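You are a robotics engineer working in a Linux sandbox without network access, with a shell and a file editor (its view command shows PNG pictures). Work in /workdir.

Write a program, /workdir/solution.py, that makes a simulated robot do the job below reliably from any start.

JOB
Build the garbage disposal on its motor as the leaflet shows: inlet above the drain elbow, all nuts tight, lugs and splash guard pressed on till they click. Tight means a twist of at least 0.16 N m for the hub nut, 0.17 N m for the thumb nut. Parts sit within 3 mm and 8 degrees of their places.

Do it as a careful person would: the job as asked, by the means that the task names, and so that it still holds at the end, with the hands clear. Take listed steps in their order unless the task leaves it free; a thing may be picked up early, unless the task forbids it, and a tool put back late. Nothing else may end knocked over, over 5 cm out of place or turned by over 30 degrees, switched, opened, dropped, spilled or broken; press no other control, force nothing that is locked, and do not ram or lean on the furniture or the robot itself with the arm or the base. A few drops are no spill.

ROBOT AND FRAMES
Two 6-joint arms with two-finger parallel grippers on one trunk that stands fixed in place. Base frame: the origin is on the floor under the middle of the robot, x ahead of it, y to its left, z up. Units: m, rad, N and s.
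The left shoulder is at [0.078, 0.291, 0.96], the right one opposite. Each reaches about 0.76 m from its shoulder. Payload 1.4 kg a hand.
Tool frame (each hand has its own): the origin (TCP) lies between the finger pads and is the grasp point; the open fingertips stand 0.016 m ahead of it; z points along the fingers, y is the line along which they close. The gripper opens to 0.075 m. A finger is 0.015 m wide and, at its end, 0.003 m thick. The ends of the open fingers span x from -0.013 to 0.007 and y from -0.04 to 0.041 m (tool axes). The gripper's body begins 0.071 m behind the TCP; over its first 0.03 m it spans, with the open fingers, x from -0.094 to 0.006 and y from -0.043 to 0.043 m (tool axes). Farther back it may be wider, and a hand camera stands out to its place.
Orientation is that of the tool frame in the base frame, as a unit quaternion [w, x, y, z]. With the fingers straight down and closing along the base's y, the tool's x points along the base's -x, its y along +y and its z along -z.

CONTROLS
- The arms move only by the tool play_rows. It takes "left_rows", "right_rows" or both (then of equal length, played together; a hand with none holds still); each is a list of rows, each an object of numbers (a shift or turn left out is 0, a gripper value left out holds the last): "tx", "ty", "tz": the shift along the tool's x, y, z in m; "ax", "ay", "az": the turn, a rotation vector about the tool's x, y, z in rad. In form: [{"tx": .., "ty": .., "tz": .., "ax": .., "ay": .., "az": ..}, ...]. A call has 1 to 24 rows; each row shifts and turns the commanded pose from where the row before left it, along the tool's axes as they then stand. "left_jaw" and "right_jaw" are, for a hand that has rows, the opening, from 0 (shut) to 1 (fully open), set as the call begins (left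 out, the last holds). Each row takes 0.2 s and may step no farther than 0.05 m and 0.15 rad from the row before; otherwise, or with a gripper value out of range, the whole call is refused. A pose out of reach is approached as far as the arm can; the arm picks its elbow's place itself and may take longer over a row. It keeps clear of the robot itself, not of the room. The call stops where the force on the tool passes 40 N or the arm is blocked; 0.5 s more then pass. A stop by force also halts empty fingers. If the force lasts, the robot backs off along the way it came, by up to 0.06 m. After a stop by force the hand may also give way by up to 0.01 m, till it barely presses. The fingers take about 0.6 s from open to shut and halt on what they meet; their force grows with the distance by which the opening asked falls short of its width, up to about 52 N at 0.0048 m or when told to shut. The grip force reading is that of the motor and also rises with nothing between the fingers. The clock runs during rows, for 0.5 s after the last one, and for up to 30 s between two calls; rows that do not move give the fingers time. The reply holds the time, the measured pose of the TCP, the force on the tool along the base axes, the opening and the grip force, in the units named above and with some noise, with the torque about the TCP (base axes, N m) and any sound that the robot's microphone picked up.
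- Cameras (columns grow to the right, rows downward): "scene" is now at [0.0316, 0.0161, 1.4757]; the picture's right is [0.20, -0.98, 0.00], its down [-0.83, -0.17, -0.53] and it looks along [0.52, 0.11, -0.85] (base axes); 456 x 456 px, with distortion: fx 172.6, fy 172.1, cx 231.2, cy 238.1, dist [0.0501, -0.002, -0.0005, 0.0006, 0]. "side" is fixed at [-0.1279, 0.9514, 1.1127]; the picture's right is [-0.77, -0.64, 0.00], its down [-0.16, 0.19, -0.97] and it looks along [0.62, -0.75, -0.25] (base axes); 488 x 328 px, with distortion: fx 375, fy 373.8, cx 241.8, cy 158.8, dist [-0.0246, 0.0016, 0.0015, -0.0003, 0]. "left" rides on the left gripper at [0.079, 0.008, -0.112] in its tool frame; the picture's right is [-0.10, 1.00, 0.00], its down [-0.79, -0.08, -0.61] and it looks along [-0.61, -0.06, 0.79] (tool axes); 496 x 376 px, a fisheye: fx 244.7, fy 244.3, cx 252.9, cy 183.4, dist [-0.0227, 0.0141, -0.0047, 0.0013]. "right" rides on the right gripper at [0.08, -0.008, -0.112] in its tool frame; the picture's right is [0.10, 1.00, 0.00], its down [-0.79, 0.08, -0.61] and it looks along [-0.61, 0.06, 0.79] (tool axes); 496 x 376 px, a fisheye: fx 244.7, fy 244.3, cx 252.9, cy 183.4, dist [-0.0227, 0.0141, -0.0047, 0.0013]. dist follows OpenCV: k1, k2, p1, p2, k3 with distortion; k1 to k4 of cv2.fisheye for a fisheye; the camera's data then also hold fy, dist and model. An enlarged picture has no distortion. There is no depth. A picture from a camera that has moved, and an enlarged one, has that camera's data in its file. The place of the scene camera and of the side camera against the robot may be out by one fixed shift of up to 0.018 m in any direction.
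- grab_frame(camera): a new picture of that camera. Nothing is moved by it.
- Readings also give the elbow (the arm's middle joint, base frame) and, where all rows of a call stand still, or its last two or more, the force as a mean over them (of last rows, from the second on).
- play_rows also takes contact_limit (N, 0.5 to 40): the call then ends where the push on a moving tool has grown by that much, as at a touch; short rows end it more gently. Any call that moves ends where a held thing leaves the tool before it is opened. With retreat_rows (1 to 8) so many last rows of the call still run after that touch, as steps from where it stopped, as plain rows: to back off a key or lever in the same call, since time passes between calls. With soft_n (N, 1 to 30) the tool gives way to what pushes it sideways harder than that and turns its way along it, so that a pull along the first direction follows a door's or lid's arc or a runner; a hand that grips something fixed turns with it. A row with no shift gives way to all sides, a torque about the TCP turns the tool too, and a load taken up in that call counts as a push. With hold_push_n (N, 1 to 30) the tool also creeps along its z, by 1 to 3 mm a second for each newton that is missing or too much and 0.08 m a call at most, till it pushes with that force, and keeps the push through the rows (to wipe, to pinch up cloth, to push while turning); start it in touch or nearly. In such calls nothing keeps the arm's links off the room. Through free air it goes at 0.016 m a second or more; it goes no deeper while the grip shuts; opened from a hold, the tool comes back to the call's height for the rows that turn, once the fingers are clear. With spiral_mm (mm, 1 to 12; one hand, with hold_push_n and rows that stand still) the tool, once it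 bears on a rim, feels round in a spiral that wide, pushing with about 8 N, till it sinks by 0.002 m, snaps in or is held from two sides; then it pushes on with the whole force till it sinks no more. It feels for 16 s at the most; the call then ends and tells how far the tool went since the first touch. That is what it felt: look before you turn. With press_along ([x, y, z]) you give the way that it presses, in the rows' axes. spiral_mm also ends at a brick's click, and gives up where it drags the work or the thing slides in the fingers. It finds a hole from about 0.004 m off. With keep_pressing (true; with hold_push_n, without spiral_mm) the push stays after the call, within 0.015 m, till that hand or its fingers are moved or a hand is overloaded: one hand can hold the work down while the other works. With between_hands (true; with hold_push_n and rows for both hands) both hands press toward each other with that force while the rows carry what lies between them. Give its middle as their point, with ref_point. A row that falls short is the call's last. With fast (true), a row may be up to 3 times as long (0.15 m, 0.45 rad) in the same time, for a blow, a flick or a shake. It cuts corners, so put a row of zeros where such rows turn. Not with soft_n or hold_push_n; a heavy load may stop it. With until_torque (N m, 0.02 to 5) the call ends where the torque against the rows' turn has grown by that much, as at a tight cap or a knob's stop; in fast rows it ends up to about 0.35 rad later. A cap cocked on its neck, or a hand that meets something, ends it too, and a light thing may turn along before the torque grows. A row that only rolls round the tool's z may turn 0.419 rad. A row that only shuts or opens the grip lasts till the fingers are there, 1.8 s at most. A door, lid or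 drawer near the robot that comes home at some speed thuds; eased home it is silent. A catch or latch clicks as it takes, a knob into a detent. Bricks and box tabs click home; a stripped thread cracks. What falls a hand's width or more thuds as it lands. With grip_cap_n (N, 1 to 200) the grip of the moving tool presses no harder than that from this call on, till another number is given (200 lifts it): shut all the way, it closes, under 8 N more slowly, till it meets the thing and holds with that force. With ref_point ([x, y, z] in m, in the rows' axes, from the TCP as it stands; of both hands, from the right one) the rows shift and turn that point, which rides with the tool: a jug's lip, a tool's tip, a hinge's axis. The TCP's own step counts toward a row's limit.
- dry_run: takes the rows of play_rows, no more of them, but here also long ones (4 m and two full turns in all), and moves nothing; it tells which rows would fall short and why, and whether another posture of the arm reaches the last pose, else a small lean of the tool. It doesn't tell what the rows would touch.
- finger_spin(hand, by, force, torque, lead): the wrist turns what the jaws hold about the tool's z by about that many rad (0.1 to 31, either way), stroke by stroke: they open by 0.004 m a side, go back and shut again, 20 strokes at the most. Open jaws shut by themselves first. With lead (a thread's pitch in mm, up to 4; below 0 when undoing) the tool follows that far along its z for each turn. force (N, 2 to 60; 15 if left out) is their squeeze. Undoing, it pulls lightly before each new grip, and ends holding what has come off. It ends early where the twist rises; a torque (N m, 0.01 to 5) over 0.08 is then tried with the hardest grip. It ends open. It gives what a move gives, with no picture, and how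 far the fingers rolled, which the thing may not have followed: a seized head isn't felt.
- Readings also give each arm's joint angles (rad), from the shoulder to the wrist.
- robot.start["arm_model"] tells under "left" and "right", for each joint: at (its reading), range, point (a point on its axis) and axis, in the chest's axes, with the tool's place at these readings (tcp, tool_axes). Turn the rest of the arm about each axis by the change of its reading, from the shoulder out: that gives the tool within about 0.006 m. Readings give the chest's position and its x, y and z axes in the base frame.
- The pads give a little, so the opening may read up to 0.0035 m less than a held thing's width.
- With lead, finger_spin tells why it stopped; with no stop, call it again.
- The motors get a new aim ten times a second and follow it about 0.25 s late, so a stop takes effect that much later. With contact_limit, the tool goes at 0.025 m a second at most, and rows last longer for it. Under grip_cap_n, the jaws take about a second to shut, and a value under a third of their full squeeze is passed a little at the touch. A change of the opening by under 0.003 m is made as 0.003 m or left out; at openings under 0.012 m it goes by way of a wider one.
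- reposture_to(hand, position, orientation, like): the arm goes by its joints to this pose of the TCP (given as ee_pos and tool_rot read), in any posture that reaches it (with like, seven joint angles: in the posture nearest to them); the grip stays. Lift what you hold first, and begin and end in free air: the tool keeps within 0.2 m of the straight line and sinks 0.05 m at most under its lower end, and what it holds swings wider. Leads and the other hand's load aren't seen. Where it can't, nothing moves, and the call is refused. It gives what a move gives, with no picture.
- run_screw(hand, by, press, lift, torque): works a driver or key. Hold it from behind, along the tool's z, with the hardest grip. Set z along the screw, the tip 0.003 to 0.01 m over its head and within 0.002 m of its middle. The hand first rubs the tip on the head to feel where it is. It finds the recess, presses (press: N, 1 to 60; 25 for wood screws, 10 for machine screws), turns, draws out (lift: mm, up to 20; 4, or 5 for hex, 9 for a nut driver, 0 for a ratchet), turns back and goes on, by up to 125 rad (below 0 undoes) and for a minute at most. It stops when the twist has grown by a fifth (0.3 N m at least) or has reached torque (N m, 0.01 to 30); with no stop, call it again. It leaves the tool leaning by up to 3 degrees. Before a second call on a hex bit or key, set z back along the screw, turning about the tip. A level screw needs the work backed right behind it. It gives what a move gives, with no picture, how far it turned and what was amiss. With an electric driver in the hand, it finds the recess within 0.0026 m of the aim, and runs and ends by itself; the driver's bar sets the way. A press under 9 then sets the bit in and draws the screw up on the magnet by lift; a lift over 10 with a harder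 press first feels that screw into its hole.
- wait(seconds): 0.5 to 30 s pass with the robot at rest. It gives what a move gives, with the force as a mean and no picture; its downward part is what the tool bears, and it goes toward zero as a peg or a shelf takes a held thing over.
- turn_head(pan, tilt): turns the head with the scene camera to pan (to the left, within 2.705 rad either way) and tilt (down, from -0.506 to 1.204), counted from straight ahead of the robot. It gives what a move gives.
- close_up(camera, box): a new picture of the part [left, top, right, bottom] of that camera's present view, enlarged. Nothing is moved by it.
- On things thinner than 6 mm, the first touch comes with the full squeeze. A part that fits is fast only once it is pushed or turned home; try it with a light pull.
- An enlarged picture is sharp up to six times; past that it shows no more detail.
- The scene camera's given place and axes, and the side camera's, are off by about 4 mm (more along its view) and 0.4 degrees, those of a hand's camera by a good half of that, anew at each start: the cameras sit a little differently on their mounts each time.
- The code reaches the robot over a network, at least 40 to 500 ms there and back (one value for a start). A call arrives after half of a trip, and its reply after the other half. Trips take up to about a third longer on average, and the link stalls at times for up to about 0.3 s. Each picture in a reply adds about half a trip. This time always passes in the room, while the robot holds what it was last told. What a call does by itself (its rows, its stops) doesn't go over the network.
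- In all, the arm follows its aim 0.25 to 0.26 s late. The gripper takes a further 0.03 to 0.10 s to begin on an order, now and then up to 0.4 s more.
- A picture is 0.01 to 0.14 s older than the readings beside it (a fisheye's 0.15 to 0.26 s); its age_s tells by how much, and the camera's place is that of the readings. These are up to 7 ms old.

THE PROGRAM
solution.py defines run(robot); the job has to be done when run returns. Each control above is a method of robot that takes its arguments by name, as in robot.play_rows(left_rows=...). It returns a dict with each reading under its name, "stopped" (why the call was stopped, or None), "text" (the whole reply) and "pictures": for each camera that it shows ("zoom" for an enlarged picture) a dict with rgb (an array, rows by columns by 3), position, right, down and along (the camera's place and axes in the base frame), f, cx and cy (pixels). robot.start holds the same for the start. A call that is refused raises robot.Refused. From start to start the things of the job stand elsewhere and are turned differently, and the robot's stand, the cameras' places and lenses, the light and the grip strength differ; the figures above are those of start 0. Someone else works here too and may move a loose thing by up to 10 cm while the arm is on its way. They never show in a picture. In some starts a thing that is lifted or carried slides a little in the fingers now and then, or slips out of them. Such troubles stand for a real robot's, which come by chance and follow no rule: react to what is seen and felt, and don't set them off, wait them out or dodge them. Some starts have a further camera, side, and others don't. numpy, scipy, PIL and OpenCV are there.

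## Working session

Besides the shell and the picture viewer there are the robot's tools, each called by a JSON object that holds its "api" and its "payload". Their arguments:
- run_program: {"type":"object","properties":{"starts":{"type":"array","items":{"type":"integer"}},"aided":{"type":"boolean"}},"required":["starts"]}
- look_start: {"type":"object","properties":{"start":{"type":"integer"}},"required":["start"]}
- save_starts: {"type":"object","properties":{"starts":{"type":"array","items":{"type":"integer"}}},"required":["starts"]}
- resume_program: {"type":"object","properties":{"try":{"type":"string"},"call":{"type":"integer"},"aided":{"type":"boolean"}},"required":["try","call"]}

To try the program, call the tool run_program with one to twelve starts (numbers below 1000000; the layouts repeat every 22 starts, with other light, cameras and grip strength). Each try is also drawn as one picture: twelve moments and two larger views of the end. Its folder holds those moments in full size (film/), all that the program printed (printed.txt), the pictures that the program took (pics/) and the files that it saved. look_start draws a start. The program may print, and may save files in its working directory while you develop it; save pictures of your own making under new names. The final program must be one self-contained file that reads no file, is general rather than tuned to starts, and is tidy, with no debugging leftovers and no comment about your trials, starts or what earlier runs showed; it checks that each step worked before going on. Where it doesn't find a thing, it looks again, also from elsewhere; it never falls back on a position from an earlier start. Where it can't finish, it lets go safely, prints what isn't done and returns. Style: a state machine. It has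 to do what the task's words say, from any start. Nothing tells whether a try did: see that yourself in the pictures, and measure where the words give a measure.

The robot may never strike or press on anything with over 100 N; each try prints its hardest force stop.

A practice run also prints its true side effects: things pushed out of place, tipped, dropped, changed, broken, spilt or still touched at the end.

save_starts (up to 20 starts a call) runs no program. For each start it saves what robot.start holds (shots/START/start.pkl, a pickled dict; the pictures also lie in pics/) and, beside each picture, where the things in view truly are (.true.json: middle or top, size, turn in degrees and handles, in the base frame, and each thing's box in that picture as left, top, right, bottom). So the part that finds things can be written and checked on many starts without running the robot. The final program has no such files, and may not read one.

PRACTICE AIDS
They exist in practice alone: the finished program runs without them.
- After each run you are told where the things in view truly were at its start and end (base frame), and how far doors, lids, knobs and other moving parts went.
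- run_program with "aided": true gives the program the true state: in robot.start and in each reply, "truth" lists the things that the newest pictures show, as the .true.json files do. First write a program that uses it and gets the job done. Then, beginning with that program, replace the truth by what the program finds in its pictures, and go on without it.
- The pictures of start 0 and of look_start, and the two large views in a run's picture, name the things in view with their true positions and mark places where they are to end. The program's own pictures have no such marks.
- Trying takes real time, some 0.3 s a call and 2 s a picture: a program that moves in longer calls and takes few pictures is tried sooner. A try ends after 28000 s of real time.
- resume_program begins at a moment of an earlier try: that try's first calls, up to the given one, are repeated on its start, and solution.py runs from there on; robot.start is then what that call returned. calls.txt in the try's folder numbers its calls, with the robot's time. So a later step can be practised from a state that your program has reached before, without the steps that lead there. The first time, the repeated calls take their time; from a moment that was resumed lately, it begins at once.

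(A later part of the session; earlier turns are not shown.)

```bash
cd /workdir; cat src/f_plan.py
```

```text
# ---------------------------------------------------------------- keeping clear

def hand_points():
    """Points on the hand in the tool frame (with the fingers shut), and the side that each moves to as they open."""
    points = []
    for z in (16, 11, 5, -3, -13, -24, -34, -46, -63):
        back, front, inner, outer = (np.interp(z, FINGER[:, 0], column) for column in FINGER.T[1:])
        for x in np.linspace(back, front, 2 + int((front - back) / 9)):
            points += [(x, s * y, z, s) for s in (1, -1) for y in (inner, outer)]
    points += [(x, y, z, 0) for x in np.linspace(-94, 6, 6) for y in np.linspace(-44, 44, 5) for z in (-64, -100)]
    points += [(-44 + 34 * np.cos(a), 34 * np.sin(a), z, 0) for a in np.arange(8) * np.pi / 4 for z in (-135, -170, -200)]
    points += [(x, y, z, 0) for x in (30, 55, 72, 98) for y in (-18, 18) for z in (-106, -134)]
    points = np.array(points, float)
    return points[:, :3] * MM, np.outer(points[:, 3], (0, 0.5, 0))


HAND_POINTS, HAND_OPENING = hand_points()
LINE_OF_SIGHT = np.linspace((0.079, 0, -0.112), (0.02, 0, 0), 12)
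PLATFORM = np.array([[-0.08, -0.44, 0.80], [0.166, 0.44, 0.86]])
PLATFORM_SOLID = (Mesh(block(*(PLATFORM.T.ravel() / MM))), np.eye(4))


class Obstacles:
    """The bulk of some things, the table and the robot's platform."""

    def __init__(self, things):
        tubes = []
        for thing in things:
            t = thing.kind.tubes
            if lean_of(thing.T) > 12 * DEG:
                X = apply(thing.T, thing.kind.points)
                middle = X.mean(0)
                tubes.append([[*middle[:2], 0, norm((X - middle)[:, :2]).max(), X[:, 2].min(), X[:, 2].max()]])
            else:
                middles = apply(thing.T, np.c_[t[:, :2], t[:, 4]])
                tubes.append(np.c_[middles[:, :2], t[:, 2:4], middles[:, 2], middles[:, 2] + t[:, 5] - t[:, 4]])
        self.tubes = np.concatenate(tubes) if tubes else np.zeros((0, 6))

    def distance(self, X, most=0.04):
        """How near the points come to a thing or the platform."""
        t = self.tubes
        if X[:, 0].min() < PLATFORM[1, 0] + most:
            most = min(most, norm(np.maximum(np.maximum(PLATFORM[0] - X, X - PLATFORM[1]), 0)).min())
        lo, hi = X.min(0) - most, X.max(0) + most
        t = t[(t[:, 5] > lo[2]) & (t[:, :2] + t[:, 3:4] > lo[:2]).all(1) & (t[:, :2] - t[:, 3:4] < hi[:2]).all(1)]
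        if not len(t):
            return most
        X = X[X[:, 2] <= t[:, 5].max() + most]
        r = np.hypot(X[:, :1] - t[:, 0], X[:, 1:2] - t[:, 1])
        out = np.maximum(r - t[:, 3], np.where(t[:, 2] > 0, t[:, 2] - r, -1))
        over = np.maximum(X[:, 2:] - t[:, 5], t[:, 4] - X[:, 2:])
        d = np.hypot(np.maximum(out, 0), np.maximum(over, 0)) + np.minimum(np.maximum(out, over), 0)
        return min(d.min(), most)

    def room(self, T, gap, load=None):
        """How near the hand at T, and the points of its load in the tool frame, come to a thing or the table."""
        X = HAND_POINTS + gap * HAND_OPENING
        X = apply(T, X if load is None else np.concatenate([X, load]))
        return min(self.distance(X), X[:, 2].min() - TABLE_Z + 4 * MM)

    def elbow_room(self, arm, a):
        """How near the forearm and the wrist come to a thing."""
        points = apply(arm.model.base, chain(a, arm.side)[0])
        return self.distance(np.r_[np.linspace(points[3], points[2], 8)[:5], points[4:5]], 0.08) - 0.045


def posture_near(arm, T):
    """Joint angles for T, or for a pose near it that is in easy reach."""
    a = arm.model.angles(T)[0]
    stretch = max(-1.0 - a[2], 0)
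    a += stretch * np.array([0, -0.5, 1, -0.5, 0, 0])
    return np.clip(a, LIMITS[:, 0] + 0.03, LIMITS[:, 1] - 0.03)


def drawn_in(arm, T, radius):
    """T drawn toward the arm's base till its wrist is within the radius."""
    knuckle = (apply(T, FINGERS_DOWN @ HAND) - arm.base) * (1, 1, 0)
    return shifted(T, knuckle * min(radius / norm(knuckle) - 1, 0))


def way_to(arm, goal, obstacles, gap):
    """The shortest of a few ways to the goal that keeps clear of the things, as a list of joint angles."""
    start = arm.T
    load = apply(arm.hold, arm.held.kind.points) if arm.held else None
    first, last = arm.angles, arm.model.angles(goal)[0]
    ends = [(T[:3, 3], obstacles.room(T, gap, load)) for T in (start, goal)]
    routes = [[first, last]]
    for z in np.arange(min(start[2, 3], goal[2, 3]) + 0.03, 1.16, 0.03):
        high = [raised(T, max(z - T[2, 3], 0)) for T in (start, goal)]
        over = [posture_near(arm, T) for T in high]
        routes.append([first, *over, last])
        for radius in (0.27, 0.19):
            inside = [posture_near(arm, drawn_in(arm, T, radius)) for T in high]
            routes += [[first, over[0], *inside, over[1], last], [first, *inside, last]]

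    def rows_needed(a, b):
        d = apart(chain(a, arm.side)[2], chain(b, arm.side)[2])
        return max(norm(d[:3]) / 0.036, norm(d[3:]) / 0.125, np.abs(a - b).max() / 0.15)

    def lack(route, enough):
        worst = 0
        for a, b in zip(route, route[1:]):
            for share in np.linspace(0, 1, 2 + int(2 * rows_needed(a, b)))[1:]:
                posture = a + share * (b - a)
                T = arm.model.true_pose(posture)
                wanted = min(0.022, *(room - 1.5 * MM + 0.25 * norm(T[:3, 3] - p) for p, room in ends))
                worst = max(worst, wanted - obstacles.room(T, gap, load), 0.004 - obstacles.elbow_room(arm, posture))
                if worst >= enough:
                    return worst
        return worst

    routes.sort(key=lambda route: sum(map(rows_needed, route, route[1:])))
    best, least = None, 0.012
    for route in routes:
        missing = lack(route, least)
        if missing < least:
            best, least = route, missing
        if least <= 0:
            break
    if best is None:
        raise Setback('no clear way for the %s arm' % arm.name)
    postures = []
    for a, b in zip(best, best[1:]):
        if np.abs(a - b).max() > 1e-4:
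            postures += list(np.linspace(a, b, 1 + int(np.ceil(rows_needed(a, b))))[1:])
    return postures or [last]


# ---------------------------------------------------------------- choosing grips

def awkwardness(arm, T, gap, rise, obstacles, spare=4 * MM):
    """What speaks against having the hand at T, and up to rise above it; infinite where it can't be."""
    a, left = arm.model.angles(T)
    if left > spare:
        left = min(left, arm.spare(raised(T, rise)))
    if left <= spare:
        return np.inf
    room = obstacles.room(T, gap)
    if room >= 1.5 * MM:
        room = min(room, obstacles.elbow_room(arm, a) - 0.004,
                   *(obstacles.room(raised(T, h), gap) for h in (0.4 * rise, rise)))
    if room < 1.5 * MM:
        return np.inf
    view = obstacles.distance(apply(raised(T, rise / 2), LINE_OF_SIGHT))
    return (2 * np.exp((spare - left) / 0.008) + 3 * np.exp((1.5 * MM - room) / 0.004)
            + 4 * np.clip(1 - view / 0.016, 0, 1) + 0.12 * a[5] ** 2 + 0.5 * a[4] ** 2)


def roll_range(arm, axis, grip, obstacles):
    """The widest range of headings of a nut on its axis in which the hand can have it by the grip."""
    outward = bearing(axis - arm.base) - bearing(-grip.T[:3, 0])
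    best = run = []
    for yaw in outward + np.arange(-2.1, 2.11, 0.1):
        T = flat(*axis, yaw) @ grip.T
        a, spare = arm.model.angles(raised(T, 0.008))
        free = (spare > 6 * MM and obstacles.elbow_room(arm, a) > 0.008
                and min(obstacles.room(T, grip.width + more) for more in (-0.003, 0.012)) > 3.5 * MM)
        run = run + [yaw] if free else []
        best = max(best, run, key=len)
    return (best[0], best[-1]) if best else (0.0, 0.0)


def best_stroke(arm, axis, kind, obstacles):
    """The grip with which a nut is turned farthest in one stroke, and its first and last heading."""
    if norm((axis - arm.base)[:2]) > 0.6:
        return None, 0.0, 0.0
    holds = [grip for grip in kind.grips[:9] if 0 <= grip.tilt < 40 * DEG]
    strokes = [(grip, *roll_range(arm, axis, grip, obstacles)[::-1]) for grip in holds]
    grip, first, last = max(strokes, key=lambda s: min(s[1] - s[2], 3.5) - 0.6 * s[0].tilt)
    length = min(first - last, 3.5)
    if kind.name == 'hub nut':
        length = (length + 0.05) // kind.period * kind.period
    return grip, (first + last + length) / 2, (first + last - length) / 2


class Transfer:
    """Which arm takes which thing by which grip, and to which pose."""

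    def __init__(self, arm, thing, grip, goal, cost):
        self.arm, self.thing, self.grip, self.goal, self.cost = arm, thing, grip, goal, cost


def cheapest(transfers):
    return min((t for t in transfers if t and t.cost < np.inf), key=lambda t: t.cost, default=None)


class Planner:
    """Weighs the ways to take one thing from place to place among the others."""

    def __init__(self, arms, thing, things):
        self.arms, self.thing = [arm for arm in arms if arm.trusted], thing
        self.obstacles = Obstacles([t for t in things if t is not thing])
        self.known = {}

    def rate(self, arm, T, gap, rise, spare):
        key = (arm.name, gap, rise, spare, (np.round(T[:3], 4) + 0.0).tobytes())
            self.known[key] = awkwardness(arm, T, gap, rise, self.obstacles, spare)

    def near(self, *poses):
        return [arm for arm in self.arms
                if all(norm((T[:3, 3] - arm.base)[:2]) < 0.72 + self.thing.kind.radius for T in poses)]

    def taking(self, arm, source, grip):
        return self.rate(arm, source @ grip.T, grip.width + 0.014, grip.over + 0.012, 3 * MM)

    def can_take(self, source, most=np.inf):
        return any(self.taking(arm, source, grip) < most for arm in self.near(source) for grip in self.thing.kind.grips)

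    def best(self, source, goals, rise=0.02, spare=3 * MM, extra=lambda arm, goal: 0.0):
        """The best transfer from the source pose to one of the goals, or None."""
        best, least = None, np.inf
        for arm in self.near(source, goals[0]):
            extras = [extra(arm, goal) for goal in goals]
            for grip in sorted(self.thing.kind.grips, key=lambda g: abs(g.tilt - 12 * DEG)):
                cost = abs(grip.tilt - 12 * DEG)
                if cost + min(extras) >= least:
                    break
                cost += self.taking(arm, source, grip) + grip.blame
                for goal, more in zip(goals, extras):
                    if cost + more < least:
                        total = cost + more + self.rate(arm, goal @ grip.T, grip.width + 0.006, rise, spare)
                        if total < least:
                            best, least = Transfer(arm, self.thing, grip, goal, total), total
        return best


def turns(T, period):
    """T and its like poses; with no period, T at many headings."""
    return [T @ flat(0, 0, 0, a) for a in np.arange(0, 2 * np.pi - 1e-6, period or 15 * DEG)]


# ---------------------------------------------------------------- where to build

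PLACING_REACH = {'stopper': 0.53, 'hopper': 0.55, 'mounting ring': 0.55, 'splash guard': 0.55, 'hub nut': 0.5}
EARS = [STUD_RADIUS * MM * heading(a * DEG) for a in STUD_ANGLES]


def depth_inside(hull, X):
    """How far points lie inside a convex outline."""
    sides = np.roll(hull, -1, axis=0) - hull
    to = X[..., None, :2] - hull
    return ((sides[:, 0] * to[..., 1] - sides[:, 1] * to[..., 0]) / norm(sides)).min(-1)


def platform_gap(X):
    return norm(np.maximum(np.maximum(PLATFORM[0] - X, X - PLATFORM[1]), 0)[..., :2])


def towed(T, ear, direction):
    """The poses of the motor, a centimetre apart, as it is drawn by an ear and swings in behind it."""
    poses = [T]
    for _ in range(30):
        lever, yaw = T[:3, :3] @ ear, yaw_of(T)
        yaw += 0.01 * np.cross(lever, direction)[2] / (0.055 ** 2 + lever @ lever)
        T = flat(*(apply(T, ear) + 0.01 * direction - rot(2, yaw) @ ear), yaw)
        poses.append(T)
    return poses


def site_cost(arms, T, loose):
    """The bother, counted in extra transfers, of building with the motor at T."""
    def distances(p):
        return np.array([norm((p - apply(arm.model.base, arm.base))[:2]) for arm in arms])

    cost = sum(np.interp(distances(p).min(), (0.18, 0.23, 0.44, 0.48, 0.51, 0.54, 0.6), (8, 0, 0, 0.25, 0.8, 3, 12))
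               for p in apply(T, [(0, 0, 0), *EARS]))
    middle = distances(T[:3, 3])
    for thing in loose:
        taking = distances(thing.at)
        over = middle[taking <= max(taking.min(), 0.63)].min() - PLACING_REACH.get(thing.name, 0.57)
        cost += np.interp(over, (-0.07, -0.02, 0.01), (0, 0.25, 1.2))
    return cost


def in_the_way(path, loose):
    """The loose things that the motor would run into on a path, or that it would end too close to."""
    places = np.array([T[:2, 3] for T in path])
    return [t for t in loose
            if norm(places[-1] - t.at[:2]) < 0.125 + t.kind.radius
            or norm(places[1:] - t.at[:2]).min() < min((0.125 if t.kind.height > 0.04 else 0.09) + t.kind.radius,
                                                       norm(places[0] - t.at[:2]) - 0.002)]


class Tow:
    """A way to draw a thing nearer: the arm, its grip, the thing's path, and the things to clear away first."""

    def __init__(self, arm, thing, grip, path, blocking=()):
        self.arm, self.thing, self.grip, self.path, self.blocking = arm, thing, grip, path, blocking


def plan_tow(arms, motor, things, hull):
    """The best way to draw the motor to a better site, or None if it is best left where it is."""
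    arms = [arm for arm in arms if arm.trusted]
    loose = [t for t in things if t.loose]
    options = []
    for k, ear in enumerate(EARS):
        for swerve in np.arange(-75, 76, 15) * DEG:
            path = towed(motor.T, ear, heading(bearing(motor.T[:3, :3] @ ear) + swerve))
            for n in range(2, len(path)):
                end = path[n][:3, 3]
                if depth_inside(hull, end) < 0.055 or platform_gap(end) < 0.15:
                    break
                blocking = in_the_way(path[:n + 1], loose)
                cost = site_cost(arms, path[n], loose) + 1 + 0.04 * n + 0.4 * swerve ** 2
                options.append((cost + sum(1 + 10 * t.kind.radius for t in blocking), k, path[:n + 1], blocking))
    best, least = None, site_cost(arms, motor.T, loose)
    obstacles = Obstacles([t for t in things if t is not motor])
    for cost, k, path, blocking in sorted(options, key=lambda o: o[0]):
        if cost >= least:
            break
        holds = [(arm, grip) for arm in arms for grip in TOW_GRIPS['motor'] if norm(grip.T[:2, 3] - EARS[k][:2]) < 0.04]
        efforts = [sum(awkwardness(arm, T @ grip.T, 0.036, 0.045, obstacles) for T in (path[0], path[-1])) / 4
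                   + abs(grip.tilt - 20 * DEG) for arm, grip in holds]
        if cost + min(efforts) < least:
            moved = [t for t in things if t is not motor and t not in blocking] + [Thing('motor', path[-1])]
            cramped = [t for t in loose if t not in blocking and norm(t.at - path[-1][:3, 3]) < 0.32
                       and not Planner(arms, t, moved).can_take(t.T, 2.5) and Planner(arms, t, things).can_take(t.T)]
            cost += min(efforts) + len(cramped)
            if cost < least:
                arm, grip = holds[int(np.argmin(efforts))]
                best, least = Tow(arm, motor, grip, path, blocking + cramped), cost
    return best


def plan_draw(planner):
    """The best way to draw a part that lies too far away into easy reach, or None."""
    thing, best, least = planner.thing, None, np.inf
    for arm, grip in itertools.product(planner.arms, TOW_GRIPS.get(thing.name, ())):
        effort = planner.rate(arm, thing.T @ grip.T, grip.width + 0.014, 0.03, 3 * MM)
        for swerve in np.array([0, -20, 20, -40, 40]) * DEG if effort < least else ():
            path = towed(thing.T, grip.T[:3, 3] * (1, 1, 0), heading(bearing(arm.base - thing.at) + swerve))
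            free = [*itertools.takewhile(lambda T: planner.obstacles.distance(apply(T, thing.kind.points)) > 0.006
                                         and planner.obstacles.room(T @ grip.T, grip.width) > 0.006, path[1:16])]
            left = norm((path[len(free)][:3, 3] - arm.base)[:2]) - 0.61
            cost = effort + swerve ** 2 + 40 * max(left, 0) + planner.rate(arm, path[len(free)] @ grip.T, 0.04, 0.03, 0)
            if len(free) >= 3 and cost < least:
                best, least = Tow(arm, thing, grip, path[:1] + free), cost
    return best


def free_spots(thing, things, hull, arms):
    """Free places on the table for a thing, well apart, the handiest for these arms first."""
    X = grid(0.015)
    X = X[(depth_inside(hull, X) > thing.kind.foot - 0.012) & (platform_gap(X) > 0.07 + thing.kind.radius)]
    room = np.full(len(X), 0.05)
    for other in (t for t in things if t is not thing and not t.on):
        if other.name == 'leaflet':
            x, y, _ = apply(inv(other.T), X).T
            gap = np.hypot(np.maximum(-x, 0), np.maximum(np.abs(y) - 0.21, 0)) - 0.03
        else:
            gap = norm((X - other.at)[:, :2]) - other.kind.radius - (0.012 if other.name == 'motor' else 0)
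        room = np.minimum(room, gap - thing.kind.radius)
    X, room = X[room > 0.014], room[room > 0.014]
    cost = sum(((norm((X - arm.base)[:, :2]) - 0.38) / 0.15) ** 2 for arm in arms) - 40 * room
    spots = []
    for p in X[np.argsort(cost)]:
        if len(spots) < 14 and all(norm(p - q) > 0.04 for q in spots):
            spots.append(p)
    return spots


def set_aside(planner, spots, onward=lambda T: 0.0):
    """The best transfer of a thing to one of the free spots, given what it costs to take it on from there."""
    thing, best = planner.thing, None
    for n, spot in enumerate(spots):
        if best and best.cost < 1 + n:
            break
        for yaw in np.arange(0, thing.kind.period or 1e-6, 30 * DEG):
            transfer = planner.best(thing.T, turns(flat(*spot, yaw), thing.kind.period))
            if transfer and (best is None or transfer.cost < best.cost):
                transfer.cost += onward(transfer.goal) + 0.1 * n
                best = cheapest([best, transfer])
    return best
```

```bash
cd /workdir; cat src/h_skills.py; cat dev/fake.py; cat dev/fkplot.py
```

```text
def unshaded(eye, X, things):
    """Which points of the table show from the point eye past the tall things."""
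    clear = np.ones(len(X), bool)
    for thing in (t for t in things if t.name in PIPES):
        for height in np.array([0.2, 0.55, 0.9]) * thing.kind.height:
            passing = X + (eye - X) * height / (eye[2] - TABLE_Z)
            clear &= norm((passing - thing.at)[:, :2]) > thing.kind.foot + 0.015
    return clear


def in_sight(eye, X):
    """Which points a hand's camera at the pose eye has near and in view beside its fingers."""
    x, y, z = apply(inv(eye), X).T
    return (np.abs(x) < 0.9 * z) & (y < -0.12 * z) & (y > -0.8 * z) & (z < 0.6)


def lookouts(arm, obstacles, rolls=(-1.2, -0.6, 0, 0.6, 1.2)):
    """Poses in free air from which the hand's camera overlooks the table."""
    poses = [pose(arm.base + radius * heading(swing) + 0.04 * UP, tool_axes(swing, tilt) @ rot(2, roll))
             for swing in np.arange(-1.2, 1.3, 0.2) for roll in rolls
             for radius, tilt in ((0.22, 0), (0.3, 0), (0.3, 0.35), (0.37, 0.1), (0.45, 0.4), (0.54, 0.7))]
    return [T for T in poses if (T[0, 3] > 0.24 or T[1, 3] * arm.side > 0.28) and arm.spare(T) > 0.012
            and obstacles.room(T, FULL_GAP) > 0.039 and obstacles.elbow_room(arm, arm.model.angles(T)[0]) > 0.03]


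# ---------------------------------------------------------------- handling things

class Bench:
    """The arms, the head, what is known of the things, and the basic ways to find and move them."""

    def __init__(self, robot):
        self.head, self.arms = Head(robot), [Arm(robot, name) for name in SIDES]
        self.things, self.hull = [], None

    def named(self, name):
        return [t for t in self.things if t.name == name]

    @property
    def motor(self):
        return self.named('motor')[0]

    def others(self, *left_out):
        return [t for t in self.things if t not in left_out]

    def missing(self):
        return [name for name, count in COUNTS.items() for _ in range(count - len(self.named(name)))]

    def planner(self, thing, *left_out):
        return Planner(self.arms, thing, self.others(*left_out))

    # ---- getting about

    def travel(self, arm, goal, gap=None):
        """Takes the hand to the goal through free air."""
        postures = way_to(arm, goal, Obstacles(self.others(arm.held)), max(gap or 0, arm.gap))
        arm.follow(postures, 0.048, gap, after=1, learn=0.5)
        note('travel', arm.name, len(postures), goal, apart(goal, arm.T))  #DBG

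    def stow(self, *arms):
        """Folds arms away to their sides, out of the scene camera's view and of each other's way."""
        for arm in arms:
            away = 1.45 * arm.side
            home = pose(arm.base + 0.17 * heading(away) + 0.05 * UP, tool_axes(away))
            if norm(arm.T[:3, 3] - home[:3, 3]) > 0.07:
                self.travel(arm, home)

    def reach(self, arm, goal, gap=None):
        self.stow(*(other for other in self.arms if other is not arm))
        self.travel(arm, goal, gap)

    # ---- finding things

    def outline_table(self):
        """Notes the outline within which things have been seen to stand on the table."""
        X = [t.at[:2] + t.kind.foot * heading(a)[:2] for t in self.things if t.name != 'leaflet' for a in range(7)]
        X = np.array(X + ([] if self.hull is None else list(self.hull)), np.float32)
        self.hull = cv2.convexHull(X)[:, 0].astype(float)

    def survey(self):
        """Checks the known things and seeks the missing ones with the scene camera."""
        self.stow(*self.arms)
        wide, first = self.head.wide_view(), self.hull is None
        bare = self.head.bare = self.head.find_table(wide)
        if first:
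            self.things = self.head.find_leaflet(wide)
        view = self.head.table_view(bare)
        for thing in [t for t in self.things if t.loose and all(t is not arm.held for arm in self.arms)]:
            if self.is_gone(view, thing):
                self.things.remove(thing)
        self.things += search(view, self.missing(), bare, self.things, self.head.table)
        note('survey', self.missing()); shot(view, [t.solid for t in self.things], 'survey')  #DBG
        if len(self.things) < 4:
            raise Setback('too few of the parts show')
        if first:
            self.head.straighten(view, self.things)
        self.outline_table()

    def is_gone(self, view, thing):
        """Whether the view shows a thing's place clearly, and the thing is not there."""
        mesh, others = thing.kind.mesh, [t.solid for t in self.others(thing)] + [PLATFORM_SOLID]
        fit = locate(view, mesh, thing.T, spread((2, 2, 0.5), (0.2, 0.2, 3)), others)
        note('still there', thing.name, fit.score, fit.points)  #DBG
        return fit.score < 0.45 and fit.points > 0.7 * len(outline(view, mesh, thing.T)[0])

    def comb(self, X, weight, views):
        """Seeks the missing things with the hands' cameras, first on the weightiest of the table's points."""
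        obstacles = Obstacles(self.things)
        posts = [(arm, T, in_sight(T @ arm.mount, X) & unshaded((T @ arm.mount)[:3, 3], X, self.things))
                 for arm in self.arms if arm.trusted and not arm.held for T in lookouts(arm, obstacles)]
        for _ in range(views if posts else 0):
            arm, T, seen = max(posts, key=lambda post: weight[post[2]].sum())
            if not self.missing() or weight[seen].sum() < 1:
                break
            self.reach(arm, T, FULL_GAP)
            arm.find_self(self.things)
            while self.missing() and weight[seen].sum() > 0.5:
                near = norm(X[seen, None] - X) < 0.1
                middle = X[seen][np.argmax(near @ (weight * seen))]
                region = seen & (norm(X - middle) < 0.1)
                view = arm.close_view(middle, 0.17)
                table = table_colour(view, X[norm(X - middle) < 0.17])
                self.things += search(view, self.missing(), X[region], self.things, table, arm.own_solids(), 0.03)
                note('comb', arm.name, middle, weight[region].sum(), self.missing()); shot(view, [t.solid for t in self.things], 'comb')  #DBG
                weight = weight * ~region
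        self.outline_table()

    def find_motor(self):
        """Measures the motor's place anew with the scene camera."""
        self.stow(*self.arms)
        motor, mesh = self.motor, self.assembly()
        view = self.head.close_view(apply(motor.T, mesh.middle), 0.22)
        for shift, turn in ((10, 20), (40, 60)):
            fit = locate(view, mesh, motor.T, spread((shift, shift, 0.5), (0.2, 0.2, 7)), (),
                         np.arange(-turn, turn + 1, 10) * DEG)
            note('motor', fit.score, fit.points, apart(fit.T, motor.T)); shot(view, [(mesh, fit.T)], 'motor')  #DBG
            if fit.score > 0.55:
                motor.T = level(fit.T, TABLE_Z)
                return
        raise Setback('the motor does not show', motor)

    def assembly(self):
        """The motor with what can be seen of the fitted parts, as one mesh in the motor's frame."""
        parts = [t for t in self.things if t.on]
        if any(t.name == 'hopper' for t in parts):
            parts = [t for t in parts if t.name not in ('seal', 'turntable', 'lug', 'hub nut', 'grind ring')]
        return joined([(t.kind.mesh, inv(self.motor.T) @ t.T) for t in [self.motor, *parts]])

    # ---- seeing with the hand

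    def sight(self, arm, thing):
        """The pose of a thing as this hand's camera sees it."""
        kind = thing.kind
        view = arm.close_view(apply(thing.T, kind.mesh.middle), kind.mesh.radius + 0.012)
        cov = carried(arm.model.doubt(arm.angles), arm.T[:3, 3], thing.at) + spread((3, 3, 0), (0, 0, 4))
        yaws = all_yaws(kind) - kind.period / 2 if 0 < kind.period < 1.1 else (0,)
        others = arm.own_solids() + [t.solid for t in self.others(thing) if norm((t.at - thing.at)[:2]) < 0.2]
        fit = locate(view, kind.mesh, thing.T, cov, others, yaws)
        note('sight', thing.name, fit.score, fit.points, apart(fit.T, thing.T)); shot(view, [(kind.mesh, fit.T)], 'sight ' + thing.name, others)  #DBG
        if fit.score < 0.42:
            raise Setback('the %s is not where it was' % thing.name, thing)
        turn = yaw_of(inv(thing.T) @ fit.T)
        return fit.T @ flat(0, 0, 0, wrap(turn, kind.period or 1e-9) - turn)

    def measure_hold(self, arm):
        """Measures how the thing sits in the fingers; tells how far that is from what was thought."""
        mesh, load, T = arm.held.mesh, arm.load, arm.T
        view = arm.close_view(apply(load, mesh.middle), mesh.radius + 0.01)
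        axes = np.kron(np.eye(2), T[:3, :3])
        fits = []
        for shift, turn in ((2, 3), (5, 8)):
            cov = axes @ spread((shift, 0.4, shift), (turn / 2, turn, turn)) @ axes.T
            fits.append(locate(view, mesh, load, carried(cov, apply(T, (0, 0, 0.01)), load[:3, 3]), arm.own_solids()))
            if fits[-1].score > 0.6:
                break
        fit = fits[0] if fits[0].score > fits[-1].score - 0.05 else fits[-1]
        note('hold', arm.held.name, fit.score, fit.points, len(fits), axes.T @ apart(fit.T, load)); shot(view, [(mesh, fit.T)], 'hold ' + arm.held.name, arm.own_solids())  #DBG
        if fit.score < 0.33:
            raise Setback('the %s does not show in the fingers' % arm.held.name)
        if arm.held.kind.period == 0 and arm.held.squash == 1:
            fit.T = fit.T @ flat(0, 0, 0, yaw_of(inv(fit.T) @ load))
        arm.hold = inv(T) @ fit.T
        return norm(apart(fit.T, load)[:2])

    # ---- taking and leaving

    def hover(self, arm, thing, grip):
        """Brings the open hand over a thing for the grip; gives the thing's pose as the hand sees it."""
        self.reach(arm, raised(thing.T @ grip.T, grip.over + 0.02), max(grip.width + 0.014, 0.036))
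        arm.find_self(self.things)
        return self.sight(arm, thing)

    def descend(self, arm, grip, seen, opening):
        """Lowers the hand to the grip on a thing that it has seen at a pose."""
        arm.arrive(raised(seen @ grip.T, grip.over + 0.005), gap=opening)
        arm.settle(seen @ grip.T, 0)
        note('at grasp', apart(arm.T, seen @ grip.T))  #DBG

    def grasp(self, arm, thing, grip):
        """Shuts the fingers on a thing; gives its pose in the tool frame."""
        seen = self.hover(arm, thing, grip)
        self.descend(arm, grip, seen, grip.width + 0.014)
        hold = inv(arm.T) @ seen
        arm.jaws(0, thing.kind.squeeze)
        note('gap', arm.gap)  #DBG
        if not max(grip.width - 0.007, 0.0015) < arm.gap < grip.width + 0.004:
            raise Setback('the fingers missed the %s' % thing.name, thing)
        hold[1, 3] = inv(grip.T)[1, 3]
        return hold

    def pick(self, arm, thing, grip):
        hold = self.grasp(arm, thing, grip)
        if thing.name == 'seal':
            thing.squash = (arm.gap + MM) / grip.width
            hold = hold @ flat(0, 0, 0, bearing(inv(hold)[:3, 1]) - np.pi / 2)
        arm.held, arm.hold, arm.grip = thing, hold, grip
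        arm.shift((0.025 if thing.at[2] < TABLE_Z + 0.02 else 0.045) * UP, step=0.012)

    def let_go(self, arm, room=0.006):
        thing = arm.held
        thing.T, thing.squash, arm.held = arm.load, 1.0, None
        arm.jaws(arm.grip.width + room)
        arm.shift((arm.grip.over + 0.025) * UP, step=0.015)

    def put_down(self, arm, goal):
        thing = arm.held
        self.travel(arm, raised(goal, 0.03) @ inv(arm.hold))
        arm.find_self(self.things)
        with contextlib.suppress(Setback):
            self.measure_hold(arm)
        arm.arrive(raised(goal, 0.008) @ inv(arm.hold))
        arm.jiggle(raised(goal, 0.008) @ inv(arm.hold), raised(goal, -0.006) @ inv(arm.hold))
        self.let_go(arm, 0.012)
        thing.T = level(thing.T, TABLE_Z)
        thing.T = level(self.sight(arm, thing), TABLE_Z)

    def draw(self, tow):
        """Draws a thing over the table by an ear, which is lifted a little so that the thing slides lightly."""
        arm, thing = tow.arm, tow.thing
        lift, pull = (15.0, 12.0) if thing.name == 'motor' else (1.0, 3.0)
        hold = self.grasp(arm, thing, tow.grip)
        poses = [T @ inv(tow.path[0]) @ arm.T for T in tow.path]
        way = poses[-1][:3, 3] - poses[0][:3, 3]
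        force = lift * UP + pull * way / norm(way)
        arm.follow([arm.pushing(poses[0], lift * UP)] + [arm.pushing(T, force) for T in poses[1:]], 0.011, after=2)
        thing.T = level(arm.T @ hold, TABLE_Z)
        note('drawn', apart(thing.T, tow.path[-1]), arm.force / 1e3)  #DBG
        arm.move(thing.T @ inv(hold), step=0.008, after=1)
        arm.jaws(tow.grip.width + 0.014)
        arm.shift((tow.grip.over + 0.025) * UP, step=0.015)
        thing.T = level(self.sight(arm, thing), TABLE_Z)
# dry run of solution.py against a crude kinematic stand-in: checks the planning over the layouts
import runpy,pickle,json,os,sys,glob,time
os.environ['OMP_NUM_THREADS']=os.environ['OPENBLAS_NUM_THREADS']='1'
import numpy as np
def one(s):
    os.makedirs(f'/tmp/fk/{s}',exist_ok=True);os.chdir(f'/tmp/fk/{s}')
    G=runpy.run_path('/workdir/solution.py');G=G['run'].__globals__;G['CFG'].clear();G['CFG']['fake']=1
    st=pickle.load(open(f'/workdir/shots/{s}/start.pkl','rb'));th={}
    for f in sorted(glob.glob(f'/workdir/shots/{s}/pics/*.true.json')):
        for t in json.load(open(f))['things']: th[(t['name'],tuple(t['centre']))]=t
    Rot=G['Rotation'];Thing=G['Thing'];S={'w':0,'job':None}
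    class R:
        class Refused(Exception): pass
        def __init__(s): s.start=st;s.r=dict(st);s.r['stopped']=None
        def play_rows(s,**k):
            for h in('left','right'):
                if h+'_rows' not in k: continue
                w,x,y,z=s.r[h+'_tool_rot'];M=Rot.from_quat([x,y,z,w]).as_matrix();p=np.array(s.r[h+'_ee_pos'])
                assert 1<=len(k[h+'_rows'])<=24
                for row in k[h+'_rows']:
                    t=np.array([row.get(c,0) for c in('tx','ty','tz')]);a=np.array([row.get(c,0) for c in('ax','ay','az')])
                    assert np.linalg.norm(t)<=.05*(3 if k.get('fast') else 1) and (np.linalg.norm(a)<=.15*(3 if k.get('fast') else 1)),row
                    p=p+M@t;M=M@Rot.from_rotvec(a).as_matrix();s.r['t']+=.2
                q=Rot.from_matrix(M).as_quat();s.r[h+'_tool_rot']=[q[3],*q[:3]];s.r[h+'_ee_pos']=list(p)
                if h+'_jaw' in k: s.r[h+'_finger_gap']=k[h+'_jaw']*.075 or S['w']
                j=S['job'];s.r[h+'_ft_torque']=[0,0,.5 if j and j.seat and j.seat.turned>37 else 0];s.r['heard']='snap' if k.get(h+'_jaw') is None and S.get('push') else None
            s.r['t']+=.7;return dict(s.r)
        def grab_frame(s,camera): s.r['t']+=.4;return dict(text='',pictures={camera:st['pictures'][camera]})
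        def close_up(s,camera,box): s.r['t']+=.4;return dict(text='',pictures={'zoom':st['pictures'][camera]})
    G['locate']=G['refine']=lambda v,m,T,*a,**k:G['Fit'](T,G['spread'](.3,.1),.8,300)
    B=G['Bench'];_g=B.grasp;_p=G['Workshop'].push
    def grasp(b,arm,thing,grip): S['w']=grip.width-.001;return _g(b,arm,thing,grip)
    def push(b,arm,T): arm.clicked=True
    def survey(b):
        S['job']=b;b.stow(*b.arms)
        if b.hull is None:
            for t in th.values():
                k=G['tkind'](t)
                if k in G['COUNTS']: b.things.append(Thing(k,G['tpose'](t)))
            L=json.load(open('/workdir/dev/leaf.json')).get(str(s))
            if L: b.things.append(Thing('leaflet',G['flat'](*L)))
            for n in b.missing():
                print(s,'not in truth:',n);b.outline_table();t=Thing(n,np.eye(4));t.T=G['flat'](*G['free_spots'](t,b.things,b.hull,b.arms)[0]);b.things.append(t)
            S['first']=[Thing(t.name,t.T) for t in b.things]
        b.outline_table()
    B.grasp,B.survey,G['Workshop'].push=grasp,survey,push
    G['print']=lambda *a,**k: print(*a,**k) if k else None
    t0=time.time();G['run'](R())
    L=open('log.txt').read().splitlines();g=lambda k:[l.split(' ',2)[2] for l in L if l.split(' ')[2:3]==[k] ]
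    out=f"{s}: t={G['CLOCK']['t']:.0f} cpu={time.time()-t0:.0f} "+' | '.join([x for x in g('tow') if 'None' not in x][-1:]+['aside %d'%sum('== move_aside' in l for l in L),'pulls %d'%sum('== pull' in l for l in L),'wr '+' '.join(x.split()[1][0]+x.split()[-1] for x in g('wrench'))]+list(dict.fromkeys([x[5:] for x in g('plan') if 'True' not in x or float(x.split()[-2])>4.5]+g('SETBACK')))+[x[:20] for x in g('END')]).replace(' 740.0','').replace(' l0.0','').replace('.0 ',' ')
    if any('CRASH' in l for l in L): out+='\n'+'\n'.join(L[-8:])
    j=S['job'];pickle.dump(([(t.name,t.T) for t in S['first']],[(t.name,t.T) for t in j.things],j.hull),open('first.pkl','wb'))
    if j.seat:
        for t in j.named(j.seat.name):
            if t.loose:
                P=j.planner(t);goals=G['turns'](G['raised'](j.place,j.seat.rest),j.seat.period)
                out+='\n     '+t.name+' '+' '.join('%s take %.1f r%.3f place %.1f r%.3f;'%(a.name,min(P.taking(a,t.T,g) for g in t.kind.grips),np.hypot(*(t.at-a.base)[:2]),min(P.rate(a,T@g.T,g.width+.006,j.seat.entry+.015-j.seat.rest,.008) for g in t.kind.grips for T in goals),np.hypot(*(j.place[:3,3]-a.base)[:2])) for a in j.arms)
    return out
if __name__=='__main__':
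    import multiprocessing as mp
    ss=range(22) if sys.argv[1]=='all' else [int(x) for x in sys.argv[1].split(',')]
    with mp.Pool(2,maxtasksperchild=1) as P:
        for o in P.imap(one,ss): print(o,flush=True)
from lib import *
AB={'motor':'M','seal':'se','turntable':'T','lug':'l','hub nut':'h','grind ring':'G','gasket':'Ga','hopper':'H','thumb nut':'t','mounting ring':'R','splash guard':'S','stopper':'st','leaflet':''}
K=330
def px(p): return (int(300-K*p[1]),int(310-K*p[0]))
ims=[]
for s in sys.argv[1].split(','):
    a,b,hull=pickle.load(open(f'/tmp/fk/{s}/first.pkl','rb'));im=np.full((320,600,3),255,np.uint8)
    for sd in(1,-1):
        for r,c in((.48,(200,255,200)),(.68,(200,200,255))): cv2.circle(im,px((.06,.3*sd)),int(r*K),c,1)
    cv2.rectangle(im,px((.166,.44)),px((0,-.44)),(220,220,220),-1);cv2.polylines(im,[np.array([px(p) for p in hull])],True,(0,200,200))
    for L,old in((a,1),(b,0)):
        for n,T in L:
            for x,y,ri,ro,z0,z1 in KINDS[n].tubes[:8 if n=='leaflet' else None]: cv2.circle(im,px(apply(T,(x,y,0))),max(1,int(ro*K)),(205,205,205) if old else (0,0,200) if n=='motor' else (120,60,0),1,cv2.LINE_AA)
            if T[2,3]<.76: u=px(T[:3,3]);cv2.putText(im,AB[n],(u[0]-5,u[1]+(4 if KINDS[n].radius>.03 else -5)),0,.4,(170,170,170) if old else (0,0,0),1)
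    cv2.putText(im,s,(3,310),0,.6,(0,0,0),1);im[0]=im[:,0]=0;ims.append(im)
if len(ims)%2: ims.append(0*ims[0])
cv2.imwrite('/workdir/view/a.png',np.vstack([np.hstack(ims[i:i+2]) for i in range(0,len(ims),2)]))
```

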